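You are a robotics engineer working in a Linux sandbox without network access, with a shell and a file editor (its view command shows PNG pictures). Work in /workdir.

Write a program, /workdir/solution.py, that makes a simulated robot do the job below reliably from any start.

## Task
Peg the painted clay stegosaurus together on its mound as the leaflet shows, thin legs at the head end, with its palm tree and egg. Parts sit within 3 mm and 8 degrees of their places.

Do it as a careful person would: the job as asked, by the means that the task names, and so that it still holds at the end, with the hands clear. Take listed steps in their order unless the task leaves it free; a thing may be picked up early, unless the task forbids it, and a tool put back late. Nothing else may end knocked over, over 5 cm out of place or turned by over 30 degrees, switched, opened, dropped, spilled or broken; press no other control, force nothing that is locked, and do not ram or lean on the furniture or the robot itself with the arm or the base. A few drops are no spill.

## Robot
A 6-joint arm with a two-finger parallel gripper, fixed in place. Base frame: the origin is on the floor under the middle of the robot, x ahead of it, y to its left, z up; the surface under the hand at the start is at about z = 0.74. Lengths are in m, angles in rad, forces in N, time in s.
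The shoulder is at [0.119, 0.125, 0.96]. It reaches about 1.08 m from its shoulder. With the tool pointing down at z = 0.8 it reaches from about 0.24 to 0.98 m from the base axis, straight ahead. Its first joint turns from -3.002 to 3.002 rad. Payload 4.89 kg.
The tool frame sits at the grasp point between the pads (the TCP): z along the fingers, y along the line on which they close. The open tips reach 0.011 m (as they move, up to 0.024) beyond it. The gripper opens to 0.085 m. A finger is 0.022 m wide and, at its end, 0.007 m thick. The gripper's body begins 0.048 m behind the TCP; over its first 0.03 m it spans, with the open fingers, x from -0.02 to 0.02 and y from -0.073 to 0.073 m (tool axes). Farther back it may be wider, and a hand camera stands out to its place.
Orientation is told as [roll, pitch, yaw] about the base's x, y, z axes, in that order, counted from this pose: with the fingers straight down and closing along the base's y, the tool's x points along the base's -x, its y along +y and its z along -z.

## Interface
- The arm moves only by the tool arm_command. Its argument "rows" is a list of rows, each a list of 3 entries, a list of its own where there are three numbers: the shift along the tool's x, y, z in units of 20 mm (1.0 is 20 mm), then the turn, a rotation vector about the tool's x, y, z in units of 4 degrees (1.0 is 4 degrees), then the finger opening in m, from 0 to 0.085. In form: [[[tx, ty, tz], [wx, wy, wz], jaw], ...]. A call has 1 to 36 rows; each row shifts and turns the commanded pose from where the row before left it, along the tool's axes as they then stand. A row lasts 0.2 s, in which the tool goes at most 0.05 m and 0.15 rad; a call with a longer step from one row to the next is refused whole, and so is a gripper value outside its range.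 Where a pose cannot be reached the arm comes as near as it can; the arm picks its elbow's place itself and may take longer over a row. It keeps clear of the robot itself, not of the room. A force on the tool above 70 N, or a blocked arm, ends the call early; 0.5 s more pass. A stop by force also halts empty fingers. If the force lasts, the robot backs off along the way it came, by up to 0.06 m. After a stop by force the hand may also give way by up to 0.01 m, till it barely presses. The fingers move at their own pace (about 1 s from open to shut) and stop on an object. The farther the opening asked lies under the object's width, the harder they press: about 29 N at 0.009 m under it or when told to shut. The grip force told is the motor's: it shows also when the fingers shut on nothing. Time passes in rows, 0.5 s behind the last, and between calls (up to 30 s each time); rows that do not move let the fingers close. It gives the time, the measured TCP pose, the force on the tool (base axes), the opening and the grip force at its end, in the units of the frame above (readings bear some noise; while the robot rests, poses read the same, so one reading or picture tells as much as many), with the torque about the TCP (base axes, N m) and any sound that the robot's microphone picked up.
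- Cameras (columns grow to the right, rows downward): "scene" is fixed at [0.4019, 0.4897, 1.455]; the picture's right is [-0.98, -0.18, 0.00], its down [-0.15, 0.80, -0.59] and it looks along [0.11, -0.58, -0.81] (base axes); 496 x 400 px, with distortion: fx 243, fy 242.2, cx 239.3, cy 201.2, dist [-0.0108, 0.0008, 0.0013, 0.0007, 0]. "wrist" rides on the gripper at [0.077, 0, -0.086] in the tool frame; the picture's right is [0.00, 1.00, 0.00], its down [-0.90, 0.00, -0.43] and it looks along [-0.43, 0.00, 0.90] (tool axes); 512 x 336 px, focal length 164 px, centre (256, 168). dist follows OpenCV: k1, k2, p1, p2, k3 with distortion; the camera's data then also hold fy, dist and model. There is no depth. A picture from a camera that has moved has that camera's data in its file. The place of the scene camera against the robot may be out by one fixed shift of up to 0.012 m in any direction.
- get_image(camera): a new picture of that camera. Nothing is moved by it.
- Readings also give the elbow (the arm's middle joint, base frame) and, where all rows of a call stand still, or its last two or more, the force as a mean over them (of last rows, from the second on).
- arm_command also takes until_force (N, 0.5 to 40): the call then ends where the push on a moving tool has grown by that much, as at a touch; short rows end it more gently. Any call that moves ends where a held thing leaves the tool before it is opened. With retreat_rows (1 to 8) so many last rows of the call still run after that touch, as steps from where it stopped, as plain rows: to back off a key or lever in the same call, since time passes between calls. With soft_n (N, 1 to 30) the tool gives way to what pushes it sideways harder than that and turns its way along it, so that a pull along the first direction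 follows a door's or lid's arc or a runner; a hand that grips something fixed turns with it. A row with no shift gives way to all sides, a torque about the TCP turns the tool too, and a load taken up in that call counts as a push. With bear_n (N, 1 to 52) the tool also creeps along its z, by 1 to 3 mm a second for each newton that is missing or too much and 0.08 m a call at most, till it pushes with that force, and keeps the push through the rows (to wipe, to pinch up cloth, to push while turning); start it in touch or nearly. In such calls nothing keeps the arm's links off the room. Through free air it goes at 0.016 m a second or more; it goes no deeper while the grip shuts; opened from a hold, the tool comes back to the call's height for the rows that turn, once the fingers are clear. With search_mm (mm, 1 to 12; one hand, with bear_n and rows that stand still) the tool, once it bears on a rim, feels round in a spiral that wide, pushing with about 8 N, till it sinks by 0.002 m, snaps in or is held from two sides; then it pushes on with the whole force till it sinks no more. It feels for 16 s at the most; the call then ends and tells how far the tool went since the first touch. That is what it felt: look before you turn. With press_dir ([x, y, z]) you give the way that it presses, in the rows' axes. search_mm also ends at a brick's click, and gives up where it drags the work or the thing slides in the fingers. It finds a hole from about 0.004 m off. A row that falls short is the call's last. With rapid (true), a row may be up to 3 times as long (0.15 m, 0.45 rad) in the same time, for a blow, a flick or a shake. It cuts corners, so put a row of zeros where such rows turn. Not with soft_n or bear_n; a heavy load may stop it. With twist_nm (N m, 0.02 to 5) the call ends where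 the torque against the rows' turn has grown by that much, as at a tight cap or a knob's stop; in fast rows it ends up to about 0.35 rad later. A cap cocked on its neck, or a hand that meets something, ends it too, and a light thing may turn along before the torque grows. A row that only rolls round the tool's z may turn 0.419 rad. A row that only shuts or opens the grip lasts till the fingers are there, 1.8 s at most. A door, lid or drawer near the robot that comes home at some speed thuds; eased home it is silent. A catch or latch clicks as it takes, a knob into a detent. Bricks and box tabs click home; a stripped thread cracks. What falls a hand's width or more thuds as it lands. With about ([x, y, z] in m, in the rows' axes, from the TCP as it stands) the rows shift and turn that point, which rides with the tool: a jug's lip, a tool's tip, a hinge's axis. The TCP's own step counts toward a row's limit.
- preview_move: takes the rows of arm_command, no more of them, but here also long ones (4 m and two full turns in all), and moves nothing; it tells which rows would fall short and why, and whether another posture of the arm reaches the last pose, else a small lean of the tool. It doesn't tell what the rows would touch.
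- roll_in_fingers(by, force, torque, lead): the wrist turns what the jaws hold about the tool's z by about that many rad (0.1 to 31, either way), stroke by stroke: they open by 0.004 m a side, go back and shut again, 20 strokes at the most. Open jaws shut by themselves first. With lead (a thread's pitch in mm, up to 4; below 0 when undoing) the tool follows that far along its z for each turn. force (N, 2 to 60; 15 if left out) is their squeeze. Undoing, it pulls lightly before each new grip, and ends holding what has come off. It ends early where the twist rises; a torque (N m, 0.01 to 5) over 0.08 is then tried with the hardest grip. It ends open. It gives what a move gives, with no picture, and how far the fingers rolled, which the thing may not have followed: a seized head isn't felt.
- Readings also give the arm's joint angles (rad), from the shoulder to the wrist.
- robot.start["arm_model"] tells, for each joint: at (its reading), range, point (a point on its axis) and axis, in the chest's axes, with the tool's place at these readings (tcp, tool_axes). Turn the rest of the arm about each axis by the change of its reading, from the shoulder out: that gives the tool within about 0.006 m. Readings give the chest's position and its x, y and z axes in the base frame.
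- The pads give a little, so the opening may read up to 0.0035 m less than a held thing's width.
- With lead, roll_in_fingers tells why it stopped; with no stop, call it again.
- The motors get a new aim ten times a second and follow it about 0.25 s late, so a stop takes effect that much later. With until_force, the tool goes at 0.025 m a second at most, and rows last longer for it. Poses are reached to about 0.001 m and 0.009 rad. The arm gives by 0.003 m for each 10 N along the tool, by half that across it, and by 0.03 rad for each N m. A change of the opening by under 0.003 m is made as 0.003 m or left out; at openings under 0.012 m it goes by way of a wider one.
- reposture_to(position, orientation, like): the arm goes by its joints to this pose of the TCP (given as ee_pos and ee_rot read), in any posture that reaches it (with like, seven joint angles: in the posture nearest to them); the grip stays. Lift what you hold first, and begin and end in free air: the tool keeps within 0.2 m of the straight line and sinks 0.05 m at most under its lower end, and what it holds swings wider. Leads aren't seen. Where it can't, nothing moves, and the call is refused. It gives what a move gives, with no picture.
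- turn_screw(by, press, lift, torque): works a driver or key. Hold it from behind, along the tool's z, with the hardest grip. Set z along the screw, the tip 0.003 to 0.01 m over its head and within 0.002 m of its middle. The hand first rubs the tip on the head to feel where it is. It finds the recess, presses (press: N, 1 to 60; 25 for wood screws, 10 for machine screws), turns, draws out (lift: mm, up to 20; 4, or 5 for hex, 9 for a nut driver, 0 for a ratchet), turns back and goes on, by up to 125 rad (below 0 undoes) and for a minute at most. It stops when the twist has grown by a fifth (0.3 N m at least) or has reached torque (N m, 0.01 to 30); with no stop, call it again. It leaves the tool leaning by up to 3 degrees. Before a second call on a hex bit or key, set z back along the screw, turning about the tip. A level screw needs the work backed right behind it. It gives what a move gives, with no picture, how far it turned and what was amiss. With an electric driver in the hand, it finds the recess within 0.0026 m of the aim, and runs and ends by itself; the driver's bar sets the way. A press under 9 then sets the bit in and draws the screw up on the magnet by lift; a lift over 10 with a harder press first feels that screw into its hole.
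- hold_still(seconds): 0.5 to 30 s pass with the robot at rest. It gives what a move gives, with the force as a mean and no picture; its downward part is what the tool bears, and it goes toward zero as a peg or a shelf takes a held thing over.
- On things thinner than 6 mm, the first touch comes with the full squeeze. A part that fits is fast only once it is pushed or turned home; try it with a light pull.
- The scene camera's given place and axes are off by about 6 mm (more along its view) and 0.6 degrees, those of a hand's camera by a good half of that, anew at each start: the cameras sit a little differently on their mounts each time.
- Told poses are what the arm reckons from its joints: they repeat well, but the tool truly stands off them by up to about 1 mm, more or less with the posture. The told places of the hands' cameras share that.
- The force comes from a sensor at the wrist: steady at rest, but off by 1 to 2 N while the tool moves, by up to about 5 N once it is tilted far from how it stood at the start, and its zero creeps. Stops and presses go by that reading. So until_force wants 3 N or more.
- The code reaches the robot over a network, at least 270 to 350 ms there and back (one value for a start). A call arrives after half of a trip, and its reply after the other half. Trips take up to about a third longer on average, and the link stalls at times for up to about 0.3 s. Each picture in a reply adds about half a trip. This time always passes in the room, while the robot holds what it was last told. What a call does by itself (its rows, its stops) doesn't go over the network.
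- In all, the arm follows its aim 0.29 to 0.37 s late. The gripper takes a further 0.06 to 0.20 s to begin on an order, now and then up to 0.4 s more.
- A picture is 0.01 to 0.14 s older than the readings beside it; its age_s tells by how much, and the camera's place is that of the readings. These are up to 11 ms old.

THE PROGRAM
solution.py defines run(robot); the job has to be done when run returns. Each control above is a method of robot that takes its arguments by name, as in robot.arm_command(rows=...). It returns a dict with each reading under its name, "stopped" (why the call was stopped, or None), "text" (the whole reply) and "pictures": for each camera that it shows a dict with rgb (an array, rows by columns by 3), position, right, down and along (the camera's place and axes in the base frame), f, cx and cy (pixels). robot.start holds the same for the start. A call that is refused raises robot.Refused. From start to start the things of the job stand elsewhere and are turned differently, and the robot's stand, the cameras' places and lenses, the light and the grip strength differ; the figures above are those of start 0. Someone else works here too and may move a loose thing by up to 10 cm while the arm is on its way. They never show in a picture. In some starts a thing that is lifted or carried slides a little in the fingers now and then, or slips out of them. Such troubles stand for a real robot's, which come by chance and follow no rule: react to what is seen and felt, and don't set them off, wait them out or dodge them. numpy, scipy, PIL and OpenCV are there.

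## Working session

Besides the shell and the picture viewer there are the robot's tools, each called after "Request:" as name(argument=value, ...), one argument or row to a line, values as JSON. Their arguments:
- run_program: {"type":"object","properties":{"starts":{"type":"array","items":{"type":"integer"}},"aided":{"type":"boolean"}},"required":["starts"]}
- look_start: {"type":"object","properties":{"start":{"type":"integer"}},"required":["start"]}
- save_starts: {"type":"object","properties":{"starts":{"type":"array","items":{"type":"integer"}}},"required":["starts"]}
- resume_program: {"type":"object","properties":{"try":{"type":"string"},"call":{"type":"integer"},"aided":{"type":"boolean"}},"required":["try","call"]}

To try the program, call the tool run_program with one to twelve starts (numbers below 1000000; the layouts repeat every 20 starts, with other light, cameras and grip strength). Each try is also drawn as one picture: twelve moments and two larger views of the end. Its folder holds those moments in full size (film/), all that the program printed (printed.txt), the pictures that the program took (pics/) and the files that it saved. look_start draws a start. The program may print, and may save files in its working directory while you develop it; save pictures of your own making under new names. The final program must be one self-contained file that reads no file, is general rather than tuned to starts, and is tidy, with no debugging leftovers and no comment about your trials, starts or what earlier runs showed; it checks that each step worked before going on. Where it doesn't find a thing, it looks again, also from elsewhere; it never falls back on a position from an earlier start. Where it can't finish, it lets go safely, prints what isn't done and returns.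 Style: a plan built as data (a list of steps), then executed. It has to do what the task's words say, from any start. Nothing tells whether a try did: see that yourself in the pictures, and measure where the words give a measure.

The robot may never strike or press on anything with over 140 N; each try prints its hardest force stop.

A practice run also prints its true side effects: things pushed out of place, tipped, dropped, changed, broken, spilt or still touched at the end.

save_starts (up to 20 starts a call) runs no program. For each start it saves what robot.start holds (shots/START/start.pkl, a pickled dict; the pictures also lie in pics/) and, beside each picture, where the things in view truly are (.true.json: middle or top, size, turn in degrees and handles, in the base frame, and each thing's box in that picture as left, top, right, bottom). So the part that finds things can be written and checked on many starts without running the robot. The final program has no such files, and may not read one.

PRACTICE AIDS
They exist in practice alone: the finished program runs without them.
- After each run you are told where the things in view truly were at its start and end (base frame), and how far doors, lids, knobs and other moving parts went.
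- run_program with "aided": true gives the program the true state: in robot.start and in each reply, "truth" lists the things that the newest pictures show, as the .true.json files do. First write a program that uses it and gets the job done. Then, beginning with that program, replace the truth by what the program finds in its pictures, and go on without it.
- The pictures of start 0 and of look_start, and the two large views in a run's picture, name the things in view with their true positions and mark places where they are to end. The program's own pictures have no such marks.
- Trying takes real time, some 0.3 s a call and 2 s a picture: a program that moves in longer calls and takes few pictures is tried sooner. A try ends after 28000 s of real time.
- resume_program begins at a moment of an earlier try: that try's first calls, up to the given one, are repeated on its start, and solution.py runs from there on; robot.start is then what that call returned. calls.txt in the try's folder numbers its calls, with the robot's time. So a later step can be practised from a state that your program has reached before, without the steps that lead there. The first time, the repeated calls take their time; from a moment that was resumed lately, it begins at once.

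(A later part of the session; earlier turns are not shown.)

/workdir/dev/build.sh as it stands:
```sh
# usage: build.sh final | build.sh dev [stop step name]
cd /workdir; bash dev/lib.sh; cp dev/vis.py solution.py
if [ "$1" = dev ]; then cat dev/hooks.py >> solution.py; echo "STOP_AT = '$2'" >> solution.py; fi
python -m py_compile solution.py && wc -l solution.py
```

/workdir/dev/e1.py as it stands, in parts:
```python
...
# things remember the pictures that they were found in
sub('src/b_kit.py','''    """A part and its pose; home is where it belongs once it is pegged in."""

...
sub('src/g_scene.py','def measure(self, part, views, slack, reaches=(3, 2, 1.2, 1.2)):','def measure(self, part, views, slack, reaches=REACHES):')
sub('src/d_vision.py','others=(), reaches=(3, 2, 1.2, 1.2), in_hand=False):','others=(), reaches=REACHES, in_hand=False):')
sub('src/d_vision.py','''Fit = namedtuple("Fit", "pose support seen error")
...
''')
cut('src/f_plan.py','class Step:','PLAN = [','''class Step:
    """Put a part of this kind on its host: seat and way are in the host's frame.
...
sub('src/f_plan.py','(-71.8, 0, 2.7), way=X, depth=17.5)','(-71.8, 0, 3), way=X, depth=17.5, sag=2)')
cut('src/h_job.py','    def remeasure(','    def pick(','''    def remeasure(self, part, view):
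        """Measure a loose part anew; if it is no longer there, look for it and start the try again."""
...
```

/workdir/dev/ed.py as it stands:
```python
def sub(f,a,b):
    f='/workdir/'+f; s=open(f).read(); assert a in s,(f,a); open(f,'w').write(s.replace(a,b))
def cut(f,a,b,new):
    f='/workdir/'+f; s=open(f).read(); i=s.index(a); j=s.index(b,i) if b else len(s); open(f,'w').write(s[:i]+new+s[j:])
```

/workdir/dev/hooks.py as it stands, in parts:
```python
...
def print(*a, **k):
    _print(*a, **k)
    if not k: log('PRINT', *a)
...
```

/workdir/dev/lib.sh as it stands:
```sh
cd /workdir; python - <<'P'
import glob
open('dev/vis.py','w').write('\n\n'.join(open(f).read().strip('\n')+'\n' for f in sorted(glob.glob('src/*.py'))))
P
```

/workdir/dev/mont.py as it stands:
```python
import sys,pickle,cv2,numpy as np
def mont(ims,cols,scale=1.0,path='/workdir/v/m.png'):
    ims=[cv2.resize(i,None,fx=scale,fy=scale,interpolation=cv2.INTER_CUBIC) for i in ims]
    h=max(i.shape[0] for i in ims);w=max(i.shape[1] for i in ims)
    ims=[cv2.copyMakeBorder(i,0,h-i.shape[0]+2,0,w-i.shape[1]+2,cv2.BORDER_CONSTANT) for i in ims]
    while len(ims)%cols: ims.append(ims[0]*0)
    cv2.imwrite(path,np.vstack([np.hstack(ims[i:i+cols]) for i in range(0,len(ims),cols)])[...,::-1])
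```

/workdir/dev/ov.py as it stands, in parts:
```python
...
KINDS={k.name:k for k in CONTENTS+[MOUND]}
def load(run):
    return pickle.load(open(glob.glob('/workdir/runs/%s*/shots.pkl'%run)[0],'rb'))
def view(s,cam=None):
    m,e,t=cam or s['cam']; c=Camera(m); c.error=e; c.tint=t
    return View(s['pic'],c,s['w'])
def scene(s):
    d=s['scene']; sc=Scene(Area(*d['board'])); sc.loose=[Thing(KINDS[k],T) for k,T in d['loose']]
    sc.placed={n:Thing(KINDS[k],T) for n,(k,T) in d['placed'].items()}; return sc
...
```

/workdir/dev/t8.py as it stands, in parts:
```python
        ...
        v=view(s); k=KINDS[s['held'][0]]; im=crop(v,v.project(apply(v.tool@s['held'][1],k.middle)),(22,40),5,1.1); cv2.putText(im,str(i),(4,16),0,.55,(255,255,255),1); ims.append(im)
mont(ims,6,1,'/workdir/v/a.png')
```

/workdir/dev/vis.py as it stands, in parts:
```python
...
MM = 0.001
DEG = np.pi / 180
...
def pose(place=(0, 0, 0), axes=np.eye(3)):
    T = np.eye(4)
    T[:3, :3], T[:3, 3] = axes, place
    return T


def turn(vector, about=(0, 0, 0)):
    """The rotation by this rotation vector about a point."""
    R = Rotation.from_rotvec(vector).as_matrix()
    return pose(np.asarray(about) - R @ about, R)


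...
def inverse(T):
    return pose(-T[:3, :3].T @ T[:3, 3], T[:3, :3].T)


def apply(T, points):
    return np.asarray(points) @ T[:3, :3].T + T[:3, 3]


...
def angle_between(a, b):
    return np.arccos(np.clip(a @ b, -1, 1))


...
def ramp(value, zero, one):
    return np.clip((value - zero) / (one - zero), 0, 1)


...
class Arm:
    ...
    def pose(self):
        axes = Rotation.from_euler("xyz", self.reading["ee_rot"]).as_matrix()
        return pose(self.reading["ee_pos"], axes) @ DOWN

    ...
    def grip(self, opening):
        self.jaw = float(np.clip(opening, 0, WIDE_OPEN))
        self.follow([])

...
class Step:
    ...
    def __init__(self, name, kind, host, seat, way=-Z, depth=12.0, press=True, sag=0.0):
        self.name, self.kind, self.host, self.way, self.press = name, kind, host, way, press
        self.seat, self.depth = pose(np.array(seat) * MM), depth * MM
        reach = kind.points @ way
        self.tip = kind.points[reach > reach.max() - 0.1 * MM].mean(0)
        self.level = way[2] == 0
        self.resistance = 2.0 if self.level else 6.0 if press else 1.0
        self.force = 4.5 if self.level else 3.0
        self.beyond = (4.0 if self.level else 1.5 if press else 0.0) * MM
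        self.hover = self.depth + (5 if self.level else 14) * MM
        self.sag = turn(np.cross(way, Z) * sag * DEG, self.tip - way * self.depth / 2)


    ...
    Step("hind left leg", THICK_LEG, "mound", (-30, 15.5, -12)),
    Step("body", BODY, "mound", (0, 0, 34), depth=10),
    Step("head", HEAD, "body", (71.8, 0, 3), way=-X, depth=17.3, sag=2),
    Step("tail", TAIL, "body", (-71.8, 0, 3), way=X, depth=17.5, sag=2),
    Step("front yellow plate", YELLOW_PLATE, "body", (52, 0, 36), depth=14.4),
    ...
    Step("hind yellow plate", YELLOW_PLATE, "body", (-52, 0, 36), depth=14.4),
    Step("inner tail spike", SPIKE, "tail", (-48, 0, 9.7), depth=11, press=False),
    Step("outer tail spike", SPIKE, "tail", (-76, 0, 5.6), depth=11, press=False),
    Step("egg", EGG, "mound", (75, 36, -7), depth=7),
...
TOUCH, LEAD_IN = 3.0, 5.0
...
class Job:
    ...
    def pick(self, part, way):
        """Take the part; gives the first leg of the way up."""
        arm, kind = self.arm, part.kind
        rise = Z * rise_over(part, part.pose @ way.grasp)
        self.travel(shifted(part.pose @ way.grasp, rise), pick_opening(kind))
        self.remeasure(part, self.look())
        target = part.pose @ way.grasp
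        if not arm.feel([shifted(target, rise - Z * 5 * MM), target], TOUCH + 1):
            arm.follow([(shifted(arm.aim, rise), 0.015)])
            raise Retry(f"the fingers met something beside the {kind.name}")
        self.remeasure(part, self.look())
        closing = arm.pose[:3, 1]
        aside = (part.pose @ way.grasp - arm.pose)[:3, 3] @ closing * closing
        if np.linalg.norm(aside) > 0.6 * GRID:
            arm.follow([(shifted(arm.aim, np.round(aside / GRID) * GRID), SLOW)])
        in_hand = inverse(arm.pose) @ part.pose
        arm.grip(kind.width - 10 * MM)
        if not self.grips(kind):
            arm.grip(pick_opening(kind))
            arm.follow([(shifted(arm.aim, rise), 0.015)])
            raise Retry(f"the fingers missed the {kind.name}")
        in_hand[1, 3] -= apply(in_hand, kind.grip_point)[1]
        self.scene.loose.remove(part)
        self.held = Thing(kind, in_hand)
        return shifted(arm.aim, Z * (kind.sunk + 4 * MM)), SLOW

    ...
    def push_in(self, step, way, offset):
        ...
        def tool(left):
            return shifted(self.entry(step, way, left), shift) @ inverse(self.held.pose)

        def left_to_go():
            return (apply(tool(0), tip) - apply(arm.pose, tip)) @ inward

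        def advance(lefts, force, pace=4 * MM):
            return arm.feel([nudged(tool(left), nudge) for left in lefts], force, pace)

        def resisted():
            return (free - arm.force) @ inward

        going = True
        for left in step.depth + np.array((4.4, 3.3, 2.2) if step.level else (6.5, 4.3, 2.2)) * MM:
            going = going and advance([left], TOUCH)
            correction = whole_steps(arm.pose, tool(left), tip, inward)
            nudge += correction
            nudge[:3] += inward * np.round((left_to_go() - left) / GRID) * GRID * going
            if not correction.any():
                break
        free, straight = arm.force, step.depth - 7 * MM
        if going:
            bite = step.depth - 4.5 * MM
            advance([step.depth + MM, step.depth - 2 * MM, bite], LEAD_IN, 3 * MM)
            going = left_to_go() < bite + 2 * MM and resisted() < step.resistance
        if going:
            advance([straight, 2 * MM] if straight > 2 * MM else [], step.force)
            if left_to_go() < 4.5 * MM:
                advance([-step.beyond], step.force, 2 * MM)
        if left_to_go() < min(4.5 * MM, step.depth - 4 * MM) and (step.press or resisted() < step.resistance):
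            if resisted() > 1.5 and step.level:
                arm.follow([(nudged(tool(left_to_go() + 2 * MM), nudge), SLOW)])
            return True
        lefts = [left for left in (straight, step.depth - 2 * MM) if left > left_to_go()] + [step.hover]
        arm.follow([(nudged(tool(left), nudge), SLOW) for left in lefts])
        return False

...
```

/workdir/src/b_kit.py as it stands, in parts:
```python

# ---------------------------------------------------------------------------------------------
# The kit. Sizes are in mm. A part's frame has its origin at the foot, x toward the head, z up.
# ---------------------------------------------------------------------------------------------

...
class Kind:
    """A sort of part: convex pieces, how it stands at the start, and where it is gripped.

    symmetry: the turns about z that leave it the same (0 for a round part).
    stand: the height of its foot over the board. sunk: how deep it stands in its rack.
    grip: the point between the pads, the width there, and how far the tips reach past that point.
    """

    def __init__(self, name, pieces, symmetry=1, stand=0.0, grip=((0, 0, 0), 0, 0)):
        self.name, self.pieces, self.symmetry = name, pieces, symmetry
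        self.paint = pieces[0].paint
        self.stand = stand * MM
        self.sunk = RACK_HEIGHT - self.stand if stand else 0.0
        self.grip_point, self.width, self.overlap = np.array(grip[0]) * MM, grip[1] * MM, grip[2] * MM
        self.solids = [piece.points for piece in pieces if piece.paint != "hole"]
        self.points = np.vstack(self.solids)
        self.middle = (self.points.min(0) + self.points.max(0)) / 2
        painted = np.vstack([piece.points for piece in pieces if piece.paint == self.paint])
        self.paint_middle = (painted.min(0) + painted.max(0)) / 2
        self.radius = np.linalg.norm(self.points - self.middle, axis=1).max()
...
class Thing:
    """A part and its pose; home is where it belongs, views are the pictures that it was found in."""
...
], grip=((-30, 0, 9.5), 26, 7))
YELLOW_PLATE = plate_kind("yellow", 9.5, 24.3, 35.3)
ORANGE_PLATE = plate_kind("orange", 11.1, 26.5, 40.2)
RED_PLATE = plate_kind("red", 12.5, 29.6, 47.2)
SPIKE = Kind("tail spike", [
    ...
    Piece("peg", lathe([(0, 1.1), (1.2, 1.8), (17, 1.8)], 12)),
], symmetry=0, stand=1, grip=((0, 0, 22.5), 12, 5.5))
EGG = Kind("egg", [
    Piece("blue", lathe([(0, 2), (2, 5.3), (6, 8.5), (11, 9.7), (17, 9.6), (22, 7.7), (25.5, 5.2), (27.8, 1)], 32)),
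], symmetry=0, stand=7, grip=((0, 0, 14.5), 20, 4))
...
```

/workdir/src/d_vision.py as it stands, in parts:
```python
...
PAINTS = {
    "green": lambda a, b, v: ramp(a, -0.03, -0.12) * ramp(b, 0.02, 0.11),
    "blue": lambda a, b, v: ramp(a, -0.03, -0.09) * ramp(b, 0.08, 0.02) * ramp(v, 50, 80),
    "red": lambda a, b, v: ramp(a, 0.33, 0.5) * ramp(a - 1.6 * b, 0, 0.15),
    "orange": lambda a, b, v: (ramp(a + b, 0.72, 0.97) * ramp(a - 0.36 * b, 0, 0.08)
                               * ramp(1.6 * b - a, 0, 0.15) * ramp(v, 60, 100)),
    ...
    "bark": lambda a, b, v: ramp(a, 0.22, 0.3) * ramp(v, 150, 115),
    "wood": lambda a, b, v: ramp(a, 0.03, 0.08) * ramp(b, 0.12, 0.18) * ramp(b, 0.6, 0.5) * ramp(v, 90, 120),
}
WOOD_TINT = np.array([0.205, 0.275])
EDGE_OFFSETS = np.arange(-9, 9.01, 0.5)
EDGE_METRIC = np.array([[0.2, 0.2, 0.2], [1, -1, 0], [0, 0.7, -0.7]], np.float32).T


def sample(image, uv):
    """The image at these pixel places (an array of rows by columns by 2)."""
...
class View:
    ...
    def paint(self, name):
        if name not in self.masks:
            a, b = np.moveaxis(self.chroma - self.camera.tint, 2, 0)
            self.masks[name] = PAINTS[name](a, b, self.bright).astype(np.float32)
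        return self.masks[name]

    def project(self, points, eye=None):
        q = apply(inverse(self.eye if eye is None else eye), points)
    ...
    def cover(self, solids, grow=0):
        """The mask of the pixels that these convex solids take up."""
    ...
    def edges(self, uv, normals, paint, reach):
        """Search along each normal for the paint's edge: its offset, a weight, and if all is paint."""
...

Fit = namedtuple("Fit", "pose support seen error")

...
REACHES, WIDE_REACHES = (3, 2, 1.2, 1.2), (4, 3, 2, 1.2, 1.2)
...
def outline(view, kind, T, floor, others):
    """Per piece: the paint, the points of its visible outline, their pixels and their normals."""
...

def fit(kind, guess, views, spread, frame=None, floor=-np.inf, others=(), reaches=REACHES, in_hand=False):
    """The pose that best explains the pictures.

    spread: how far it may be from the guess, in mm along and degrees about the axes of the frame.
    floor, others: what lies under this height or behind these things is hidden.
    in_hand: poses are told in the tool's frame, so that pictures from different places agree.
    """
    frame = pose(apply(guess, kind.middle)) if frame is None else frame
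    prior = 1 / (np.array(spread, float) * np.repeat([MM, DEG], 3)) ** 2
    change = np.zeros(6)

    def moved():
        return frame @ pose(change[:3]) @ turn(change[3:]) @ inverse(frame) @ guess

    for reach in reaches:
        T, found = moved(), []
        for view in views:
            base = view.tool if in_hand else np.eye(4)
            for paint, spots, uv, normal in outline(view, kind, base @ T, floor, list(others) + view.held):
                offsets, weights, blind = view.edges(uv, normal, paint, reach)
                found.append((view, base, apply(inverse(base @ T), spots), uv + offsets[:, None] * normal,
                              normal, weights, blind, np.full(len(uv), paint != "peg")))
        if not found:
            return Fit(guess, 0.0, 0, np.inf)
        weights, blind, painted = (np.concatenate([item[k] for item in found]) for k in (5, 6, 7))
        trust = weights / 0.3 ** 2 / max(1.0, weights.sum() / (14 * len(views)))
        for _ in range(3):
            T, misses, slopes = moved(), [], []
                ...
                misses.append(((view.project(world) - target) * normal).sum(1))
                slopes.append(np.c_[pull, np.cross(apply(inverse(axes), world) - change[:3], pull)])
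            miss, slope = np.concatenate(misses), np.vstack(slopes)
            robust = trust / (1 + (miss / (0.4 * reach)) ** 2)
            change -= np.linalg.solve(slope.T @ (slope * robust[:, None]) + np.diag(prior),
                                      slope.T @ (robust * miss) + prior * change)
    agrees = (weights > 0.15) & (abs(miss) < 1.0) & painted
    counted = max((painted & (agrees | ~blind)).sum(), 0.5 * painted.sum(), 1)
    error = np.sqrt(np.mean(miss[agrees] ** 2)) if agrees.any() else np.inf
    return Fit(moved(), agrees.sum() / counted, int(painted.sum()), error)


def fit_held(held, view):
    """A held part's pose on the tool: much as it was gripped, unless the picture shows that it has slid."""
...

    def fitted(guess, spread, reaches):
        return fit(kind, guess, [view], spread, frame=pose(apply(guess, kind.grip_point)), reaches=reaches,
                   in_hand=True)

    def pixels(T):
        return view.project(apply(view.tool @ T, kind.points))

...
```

```bash
cd /workdir/dev; cat > e2.py <<'P'
from ed import *
sub('src/d_vision.py','''    "wood": lambda a, b, v: ramp(a, 0.03, 0.08) * ramp(b, 0.12, 0.18) * ramp(b, 0.6, 0.5) * ramp(v, 90, 120),
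}
''','''    "wood": lambda a, b, v: ramp(a, 0.03, 0.08) * ramp(b, 0.12, 0.18) * ramp(b, 0.6, 0.5) * ramp(v, 90, 120),
    "warm": lambda a, b, v: ramp(a, 0.02, 0.12) * ramp(a + b, 0.25, 0.45),
    "dim cream": lambda a, b, v: PAINTS["cream"](a, b, 2 * v),
    "dim blue": lambda a, b, v: PAINTS["blue"](a, b, 2 * v),
}
# What the paints look like in the shade between the fingers.
SHADED = {"red": "warm", "orange": "warm", "yellow": "warm", "cream": "dim cream", "blue": "dim blue"}
''')
sub('src/d_vision.py','view.edges(uv, normal, paint, reach)','view.edges(uv, normal, SHADED.get(paint, paint) if in_hand else paint, reach)')
cut('src/d_vision.py','    def pixels(T):','\n\n# ------','''    def pixels(result):
        return view.project(apply(view.tool @ result.pose, kind.points))

    def covered(result):
        solids = [apply(view.tool @ result.pose, piece.points) for piece in kind.pieces if piece.paint == kind.paint]
        return (2 * view.paint(SHADED.get(kind.paint, kind.paint))[view.cover(solids) > view.pads] - 1).sum()

    down = view.tool[:3, :3].T @ -Z
    firm = fitted(held.home, (0.25, 0.4, 0.15, 0.6 + kind.wobble, 0.4 + kind.wobble, 1.5), REACHES[1:])
    slid = [fitted(pose(down * slide * MM) @ held.home, (0.6, 0.4, 3, 0.6 + kind.wobble, 4, 1.5), REACHES)
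            for slide in (0, 4, 8, 12)]
    slid = [result for result in slid if result.support > 0.5 and covered(result) > covered(firm) + 8]
    if slid:
        best = max(slid, key=lambda result: covered(result) - 1000 * np.linalg.norm((result.pose - firm.pose)[:3, 3]))
        if abs(pixels(best) - pixels(firm)).max() > 1.3:
            return best.pose
    return firm.pose if firm.support > 0.4 else held.home
''')
sub('src/b_kit.py','''how far the tips reach past that point.
    """

    def __init__(self, name, pieces, symmetry=1, stand=0.0, grip=((0, 0, 0), 0, 0)):
        self.name, self.pieces, self.symmetry = name, pieces, symmetry
''','''how far the tips reach past that point.
    wobble: the degrees by which it may tilt between the pads.
    """

    def __init__(self, name, pieces, symmetry=1, stand=0.0, grip=((0, 0, 0), 0, 0), wobble=0.0):
        self.name, self.pieces, self.symmetry, self.wobble = name, pieces, symmetry, wobble
''')
sub('src/b_kit.py','grip=((0, 0, 22.5), 12, 5.5))','grip=((0, 0, 22.5), 12, 5.5), wobble=3)')
cut('src/f_plan.py','        self.resistance =','        self.hover','')
sub('src/f_plan.py','''        self.sag = turn(np.cross(way, Z) * sag * DEG, self.tip - way * self.depth / 2)
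''','''        self.sag = turn(np.cross(way, Z) * sag * DEG, self.tip)
''')
sub('src/f_plan.py','depth=17.3, sag=2)','depth=17.3, sag=2)')
sub('src/f_plan.py','depth=17.5, sag=2)','depth=17.5, sag=2.3)')
sub('src/f_plan.py','(-48, 0, 9.7), depth=11,','(-48, 0, 3.7), depth=17,')
sub('src/f_plan.py','(-76, 0, 5.6), depth=11,','(-76, 0, 3.1), depth=13.5,')
sub('src/f_plan.py','(0, 0, 34), depth=10','(0, 0, 33.8), depth=10')
sub('src/h_job.py','''        in_hand = inverse(arm.pose) @ part.pose
        arm.grip(kind.width - 10 * MM)
''','''        arm.grip(kind.width - 10 * MM)
''')
sub('src/h_job.py','''        in_hand[1, 3] -=''','''        in_hand = inverse(arm.pose) @ part.pose
        in_hand[1, 3] -=''')
cut('src/h_job.py','        free, straight = arm.force','        lefts = [left for left in (straight','''        free, bite, straight = arm.force, step.depth - 4.5 * MM, step.depth - 7 * MM
        bearable = 2.0 if step.level else np.inf if step.press else 1.0
        if going:
            advance([step.depth + MM, step.depth - 2 * MM, bite], LEAD_IN, 3 * MM)
        felt = False
        if left_to_go() < bite + 2 * MM and resisted() < bearable:
            advance([max(straight, 2 * MM), 2 * MM], LEAD_IN)
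            if not step.press:
                felt = resisted() < bearable
            elif left_to_go() < 4.5 * MM:
                for beyond in (4,) if step.level else (1.5, 4.5):
                    felt = felt or not advance([-beyond * MM], LEAD_IN, 2 * MM) or resisted() > 1.2 or step.level
        if felt and left_to_go() < min(4.5 * MM, step.depth - 4 * MM):
            return True
''')
P
python e2.py; cd ..; bash dev/build.sh dev; cd dev; cat > t7.py <<'P'
from ov import *
import vis
for run in sys.argv[1:]:
  S=load(run); last=None
  for i,s in enumerate(S):
    if s['held'] and 'sight' in s['who']:
        k=KINDS[s['held'][0]]
        if s['step']!=last or S[i-1]['held'] is None:
            H=s['held'][1].copy()
            if 'plate' in k.name and run=='009':
                p=min(scene(S[16]).loose,key=lambda t:np.linalg.norm(t.middle-S[i-1]['ee'][:3,3])); H=inverse(view(S[i-1]).tool)@p.pose; H[1,3]-=apply(H,k.grip_point)[1]
        elif i>58 and run=='009': continue
        last=s['step']; v=view(s); T=fit_held(Thing(k,H),v)
        def err(T):
            m=apply(v.tool@T,k.middle); t=min(s['truth'],key=lambda t:np.linalg.norm(t['centre']-m)); return np.round((t['centre']-m)*1e3,1),t['tilt'],round(angle_between((v.tool@T)[:3,2],Z)/DEG,1)
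        if k is not EGG and (np.abs(err(T)[0]).max()>1 or np.abs(err(H)[0]).max()>1.2 or 'spike' in k.name): print(run[-2:],i,s['step'],*err(T),'| home',*err(H))
P
python t7.py 009 010_start1 010_start22
```

```text
1511 solution.py
09 39 head [-0.6  0.8 -0.2] 1 1.3 | home [-1.3  1.  -0.3] 1 1.0
09 44 tail [-0.2 -0.9 -0.2] 1 0.7 | home [-0.1 -1.4 -0.2] 1 0.4
09 45 tail [-0.4 -1.1 -0.5] 1 0.7 | home [-0.3 -1.6 -0.4] 1 0.4
09 49 front yellow plate [0.  0.7 1.5] 0 1.7 | home [0.2 0.2 0.3] 0 0.4
09 57 red plate [-0.8  0.2 -0.2] 1 1.3 | home [-0.4  0.2 -3.8] 1 0.4
09 58 red plate [ 0.  -0.3  0.2] 0 0.6 | home [ 0.3 -0.3 -3.5] 0 0.7
t1 14 front right leg [-0.8 -0.7  2.5] 0 3.8 | home [-0.4 -0.9  0.3] 0 0.1
t1 18 hind right leg [-0.4 -0.5  1.9] 0 0.6 | home [-0.1 -0.7  2.1] 0 0.3
t1 38 head [ 0.2 -1.2  2. ] 3 0.4 | home [ 0.1 -0.9  2.1] 3 0.1
t1 42 tail [ 0.1 -1.5 -0.5] 1 0.4 | home [-0.3 -1.3 -0.6] 1 0.6
t1 50 front orange plate [-0.1 -0.8 -1.7] 0 0.4 | home [-0.4  0.  -1.9] 0 0.0
t1 51 front orange plate [-0.3 -0.5 -1.8] 5 5.2 | home [-0.4  0.1 -2. ] 5 5.0
t1 60 hind orange plate [-0.2  0.1  1.2] 1 0.5 | home [-0.5 -0.3  1.3] 1 0.3
t1 80 inner tail spike [ 0.4 -0.1  0.6] 3 3.0 | home [ 0.  -0.3  0.5] 3 2.1
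t1 84 outer tail spike [-0.4  0.6  2.9] 4 3.5 | home [-0.3  0.1 -0.2] 4 2.5
t1 85 outer tail spike [-0.4  1.1  4.9] 6 2.2 | home [-0.5 -0.5 -0.2] 6 5.2
t1 86 outer tail spike [-0.3  0.5  3.9] 5 4.4 | home [ 0.1 -0.5  0.3] 5 5.3
t1 87 outer tail spike [-0.5  0.8  3.9] 6 3.1 | home [-0.6 -0.2 -0.2] 6 5.3
t1 95 palm trunk [-0.3 -0.7  0.4] 0 0.3 | home [ -0.4  -1.  -12.6] 0 0.0
22 45 front yellow plate [-0.9  1.6  4.2] 0 4.1 | home [-0.5  0.7  0.1] 0 0.3
22 53 red plate [-0.5  0.1  2.6] 0 2.8 | home [-0.5 -0.2 -0.7] 0 0.2
22 65 inner tail spike [ 0.3 -0.3 -0. ] 0 1.2 | home [ 0.1 -0.4 -0.1] 0 2.0
22 69 outer tail spike [-0.2  1.4  3.9] 2 1.1 | home [0.2 0.2 0.2] 2 2.4
22 77 palm trunk [0.  0.2 1.6] 0 1.2 | home [ 0.5 -0.1 -0.3] 0 0.0
```

```bash
cd /workdir/dev; cat > e3.py <<'P'
from ed import *
sub('src/d_vision.py','''def fit(kind, guess, views, spread, frame=None, floor=-np.inf, others=(), reaches=REACHES, in_hand=False):''',
'''def fit(kind, guess, views, spread, frame=None, floor=-np.inf, others=(), reaches=REACHES, in_hand=False,
        first=(0, 0, 0)):''')
sub('src/d_vision.py','''so that pictures from different places agree.
''','''so that pictures from different places agree.
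    first: the shift from the guess at which the search begins.
''')
sub('src/d_vision.py','    change = np.zeros(6)\n','    change = np.r_[first, 0.0, 0.0, 0.0]\n')
cut('src/d_vision.py','    def fitted(guess, spread','    def pixels(','''    def fitted(spread, **options):
        return fit(kind, held.home, [view], spread, frame=pose(apply(held.home, kind.grip_point)), in_hand=True,
                   **options)

''')
cut('src/d_vision.py','    firm = fitted(','    slid = [result for','''    firm = fitted((0.25, 0.4, 0.15, 0.6 + kind.wobble, 0.4 + kind.wobble, 1.5), reaches=REACHES[1:])
    slid = [fitted((0.6, 0.4, 3, 0.6 + kind.wobble, 3, 1.5), first=down * slide * MM) for slide in (0, 4, 8, 12)]
''')
P
python e3.py; cd ..; bash dev/build.sh dev; cd dev; python t7.py 009 010_start1 010_start22
```

```text
1512 solution.py
09 39 head [-0.6  0.8 -0.2] 1 1.3 | home [-1.3  1.  -0.3] 1 1.0
09 44 tail [-0.2 -0.9 -0.2] 1 0.7 | home [-0.1 -1.4 -0.2] 1 0.4
09 45 tail [-0.4 -1.1 -0.5] 1 0.7 | home [-0.3 -1.6 -0.4] 1 0.4
09 57 red plate [-0.8 -0.2 -0.8] 1 0.9 | home [-0.4  0.2 -3.8] 1 0.4
09 58 red plate [ 0.  -0.6 -0.3] 0 0.7 | home [ 0.3 -0.3 -3.5] 0 0.7
t1 18 hind right leg [-0.4 -0.5  1.9] 0 0.6 | home [-0.1 -0.7  2.1] 0 0.3
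t1 38 head [ 0.2 -1.2  2. ] 3 0.4 | home [ 0.1 -0.9  2.1] 3 0.1
t1 42 tail [ 0.1 -1.5 -0.5] 1 0.4 | home [-0.3 -1.3 -0.6] 1 0.6
t1 50 front orange plate [-0.1 -0.8 -1.7] 0 0.4 | home [-0.4  0.  -1.9] 0 0.0
t1 51 front orange plate [-0.3 -0.5 -1.8] 5 5.2 | home [-0.4  0.1 -2. ] 5 5.0
t1 60 hind orange plate [-0.2  0.1  1.2] 1 0.5 | home [-0.5 -0.3  1.3] 1 0.3
t1 76 hind yellow plate [ 0.2 -1.2 -1.1] 1 0.5 | home [-0.2 -0.8 -1.2] 1 0.3
t1 80 inner tail spike [ 0.4 -0.1  0.6] 3 3.0 | home [ 0.  -0.3  0.5] 3 2.1
t1 84 outer tail spike [-0.6  0.3  1.9] 4 4.0 | home [-0.3  0.1 -0.2] 4 2.5
t1 85 outer tail spike [-0.6 -0.3  2.2] 6 2.7 | home [-0.5 -0.5 -0.2] 6 5.2
t1 86 outer tail spike [-0.2 -0.4  2.4] 5 3.9 | home [ 0.1 -0.5  0.3] 5 5.3
t1 87 outer tail spike [-0.5  0.   2.2] 6 2.4 | home [-0.6 -0.2 -0.2] 6 5.3
t1 95 palm trunk [ 0.2 -0.7 -1.6] 0 0.3 | home [ -0.4  -1.  -12.6] 0 0.0
22 14 front right leg [ 0.9 -0.  -1.1] 0 4.1 | home [ 0.7 -0.2 -0.5] 0 0.1
22 45 front yellow plate [-0.4  1.2  3.4] 0 4.1 | home [-0.5  0.7  0.1] 0 0.3
22 65 inner tail spike [ 0.3 -0.3 -0. ] 0 1.2 | home [ 0.1 -0.4 -0.1] 0 2.0
22 69 outer tail spike [ 0.1 -0.1  0.3] 2 1.7 | home [0.2 0.2 0.2] 2 2.4
22 77 palm trunk [0.1 0.2 1.3] 0 1.3 | home [ 0.5 -0.1 -0.3] 0 0.0
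```

```bash
cd /workdir/dev; cat > t11.py <<'P'
from ov import *
def draw2(v,k,T,c,half=(26,36),z=7):
    o=np.round(v.project(c)).astype(int)-half
    im=v.rgb[o[1]:o[1]+2*half[1],o[0]:o[0]+2*half[0]]
    im=cv2.resize(np.clip(255*(im/255*1.1)**.7,0,255).astype(np.uint8),None,fx=z,fy=z,interpolation=cv2.INTER_CUBIC)
    for paint,spots,uv,n in outline(v,k,T,-9,[]):
        off,w,b=v.edges(uv,n,SHADED.get(paint,paint),2)
        for p,q,ww in zip(uv,uv+off[:,None]*n,w):
            cv2.circle(im,tuple(int(x) for x in np.round((p-o+.5)*z-.5)),1,(255,0,255),-1)
            if ww>.15: cv2.circle(im,tuple(int(x) for x in np.round((q-o+.5)*z-.5)),1,(0,255,255),-1)
    return im
ims=[]; ims2=[]
for run,i in eval(sys.argv[1]):
    s=load(run)[i]; v=view(s); k=KINDS[s['held'][0]]; H=s['held'][1]; c=apply(v.tool@H,k.middle)
    ims.append(draw2(v,k,v.tool@H,c)); ims2.append(draw2(v,k,v.tool@fit_held(Thing(k,H),v),c))
mont(ims+ims2,len(ims),1,'/workdir/v/a.png')
P
python t11.py "[('010_start22',14),('010_start22',45),('010_start1',84),('010_start1',50)]"
```

```text
(no output)
```

View /workdir/v/a.png

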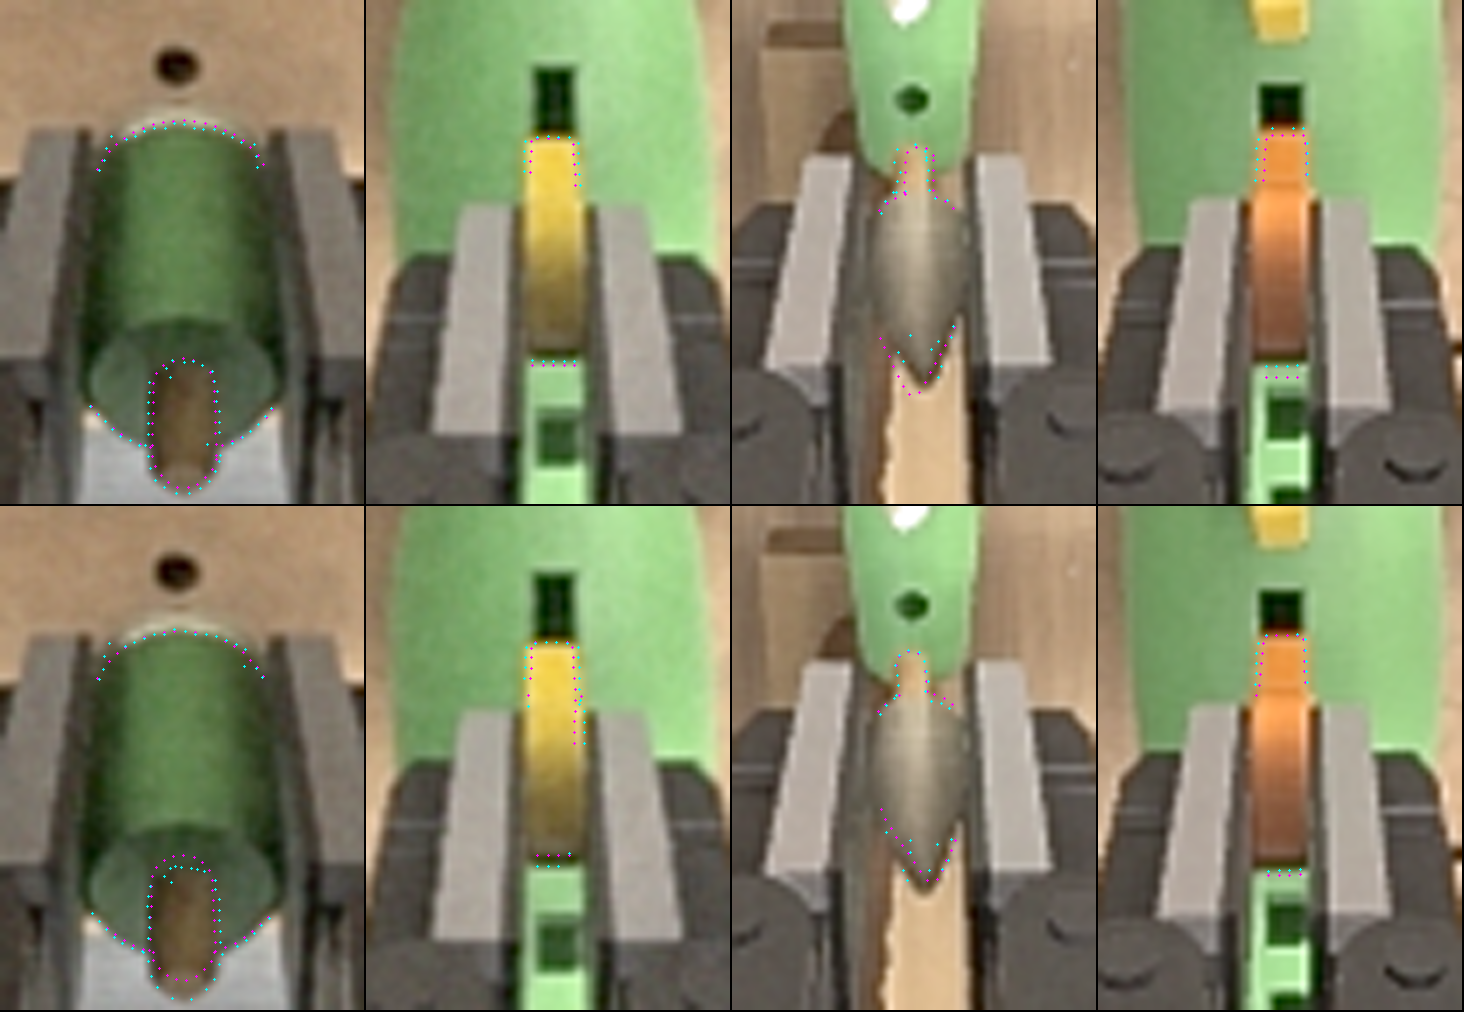

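```bash
cd /workdir/dev; cat > e4.py <<'P'
from ed import *
sub('src/d_vision.py','"pose support seen error"','"pose support seen misfit"')
sub('src/d_vision.py','''    error = np.sqrt(np.mean(miss[agrees] ** 2)) if agrees.any() else np.inf
    return Fit(moved(), agrees.sum() / counted, int(painted.sum()), error)''','''    misfit = np.where(weights > 0.15, np.minimum(abs(miss), 1.5), 1.5) ** 2
    return Fit(moved(), agrees.sum() / counted, int(painted.sum()), misfit.mean())''')
cut('src/d_vision.py','    def pixels(result):','    def covered(','')
cut('src/d_vision.py','    slid = [result for','    return firm.pose if','''    slid = [result for result in slid if result.support > 0.5 and covered(result) > 0.93 * covered(firm) - 5]
    if slid:
        best = min(slid, key=lambda result: result.misfit + 8 * np.linalg.norm((result.pose - firm.pose)[:3, 3]))
        if best.misfit < firm.misfit - 0.2:
            return best.pose
''')
P
python e4.py; cd ..; bash dev/build.sh dev; cd dev; python - <<'P'
s=open('t7.py').read()
s=s.replace("import vis\n","import vis\nR=[]; _f=vis.fit\ndef f(*a,**k):\n    r=_f(*a,**k); R.append(r); return r\nvis.fit=f\n")
s=s.replace("T=fit_held(","R.clear(); T=fit_held(").replace("*err(H))","*err(H),np.round([r.misfit for r in R],2))").replace("or 'spike' in k.name","or 'spike' in k.name or R[0].misfit-min(r.misfit for r in R)>.1")
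open('t7.py','w').write(s)
P
python t7.py 009 010_start1 010_start22
```

```text
1509 solution.py
09 39 head [-0.6  0.8 -0.2] 1 1.3 | home [-1.3  1.  -0.3] 1 1.0 [0.59 0.54 0.53 0.54 0.53]
09 44 tail [-0.2 -0.9 -0.2] 1 0.7 | home [-0.1 -1.4 -0.2] 1 0.4 [0.5  0.42 0.42 0.43 0.43]
09 45 tail [-0.4 -1.1 -0.5] 1 0.7 | home [-0.3 -1.6 -0.4] 1 0.4 [0.45 0.41 0.4  0.41 0.42]
09 49 front yellow plate [0.3 0.6 1.2] 0 1.6 | home [0.2 0.2 0.3] 0 0.4 [0.63 0.22 0.21 0.25 0.52]
09 53 front orange plate [-0.   0.  -0.3] 1 0.5 | home [ 0.3 -0.  -0.3] 1 0.4 [0.39 0.23 0.19 0.27 0.19]
09 57 red plate [-0.8 -0.2 -0.8] 1 0.9 | home [-0.4  0.2 -3.8] 1 0.4 [1.35 0.33 0.26 0.24 0.25]
09 58 red plate [ 0.  -0.6 -0.3] 0 0.7 | home [ 0.3 -0.3 -3.5] 0 0.7 [1.36 0.23 0.3  0.2  0.38]
t1 18 hind right leg [-0.4 -0.5  1.9] 0 0.6 | home [-0.1 -0.7  2.1] 0 0.3 [0.45 0.38 0.38 0.38 1.46]
t1 38 head [ 0.3 -0.9  1. ] 3 2.4 | home [ 0.1 -0.9  2.1] 3 0.1 [0.76 0.49 0.49 0.49 0.49]
t1 42 tail [ 0.1 -1.5 -0.5] 1 0.4 | home [-0.3 -1.3 -0.6] 1 0.6 [0.33 0.33 0.32 0.32 0.32]
t1 46 front yellow plate [-0.2 -0.   0.6] 1 0.4 | home [-0.7 -0.1  0.6] 1 0.5 [0.38 0.26 0.24 0.27 0.23]
t1 50 front orange plate [-0.2 -0.3 -0.3] 0 0.3 | home [-0.4  0.  -1.9] 0 0.0 [0.48 0.16 0.27 0.29 0.28]
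t1 51 front orange plate [-0.3 -0.5 -1.8] 5 5.2 | home [-0.4  0.1 -2. ] 5 5.0 [0.38 0.32 0.21 0.19 0.35]
t1 56 red plate [-0.4 -0.1  0.1] 3 3.2 | home [-0.6 -0.   0.1] 3 3.2 [0.2  0.24 0.13 0.2  0.1 ]
t1 60 hind orange plate [-0.2  0.1  1.2] 1 0.5 | home [-0.5 -0.3  1.3] 1 0.3 [0.3  0.28 0.28 0.11 0.14]
t1 76 hind yellow plate [ 0.2 -1.2 -1.1] 1 0.5 | home [-0.2 -0.8 -1.2] 1 0.3 [0.29 0.16 0.16 0.17 0.17]
t1 80 inner tail spike [ 0.4 -0.1  0.6] 3 3.0 | home [ 0.  -0.3  0.5] 3 2.1 [0.5  0.44 0.44 0.44 0.5 ]
t1 84 outer tail spike [-0.3 -0.2 -0.1] 4 3.9 | home [-0.3  0.1 -0.2] 4 2.5 [0.49 0.46 0.63 0.56 0.65]
t1 85 outer tail spike [-0.4 -0.7 -0.2] 6 5.6 | home [-0.5 -0.5 -0.2] 6 5.2 [0.52 0.44 0.56 0.66 0.85]
t1 86 outer tail spike [ 0.1 -0.7  0.3] 5 5.1 | home [ 0.1 -0.5  0.3] 5 5.3 [0.58 0.55 0.55 0.56 0.65]
t1 87 outer tail spike [-0.6 -0.4 -0.2] 6 5.7 | home [-0.6 -0.2 -0.2] 6 5.3 [0.53 0.65 0.73 0.59 0.67]
t1 95 palm trunk [ 0.2 -0.7 -1.7] 0 0.3 | home [ -0.4  -1.  -12.6] 0 0.0 [1.22 0.93 1.06 0.56 0.56]
22 22 front left leg [-0.2 -0.6  0.4] 0 0.2 | home [ 0.2 -0.6  0.6] 0 0.0 [0.54 0.46 0.45 0.4  1.04]
22 45 front yellow plate [-0.7  0.4  0.1] 0 0.3 | home [-0.5  0.7  0.1] 0 0.3 [0.44 0.34 0.39 0.49 0.92]
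22 61 hind yellow plate [ 0.7  0.3 -0. ] 0 0.4 | home [ 0.2  0.1 -0. ] 0 0.3 [0.58 0.5  0.42 0.53 0.72]
22 65 inner tail spike [ 0.3 -0.3 -0. ] 0 1.2 | home [ 0.1 -0.4 -0.1] 0 2.0 [0.68 0.67 0.67 0.58 1.76]
22 69 outer tail spike [ 0.1 -0.1  0.3] 2 1.7 | home [0.2 0.2 0.2] 2 2.4 [0.18 0.29 0.39 0.24 0.39]
```

```bash
cd /workdir; sed -i 's/plate_kind("yellow", 9.5, 24.3, 35.3)/plate_kind("yellow", 9.5, 24.3, 34.9)/; s/plate_kind("orange", 11.1, 26.5, 40.2)/plate_kind("orange", 11.1, 26.5, 40)/; s/plate_kind("red", 12.5, 29.6, 47.2)/plate_kind("red", 12.5, 29.6, 47)/' src/b_kit.py; bash dev/build.sh dev
```

```text
1509 solution.py
```

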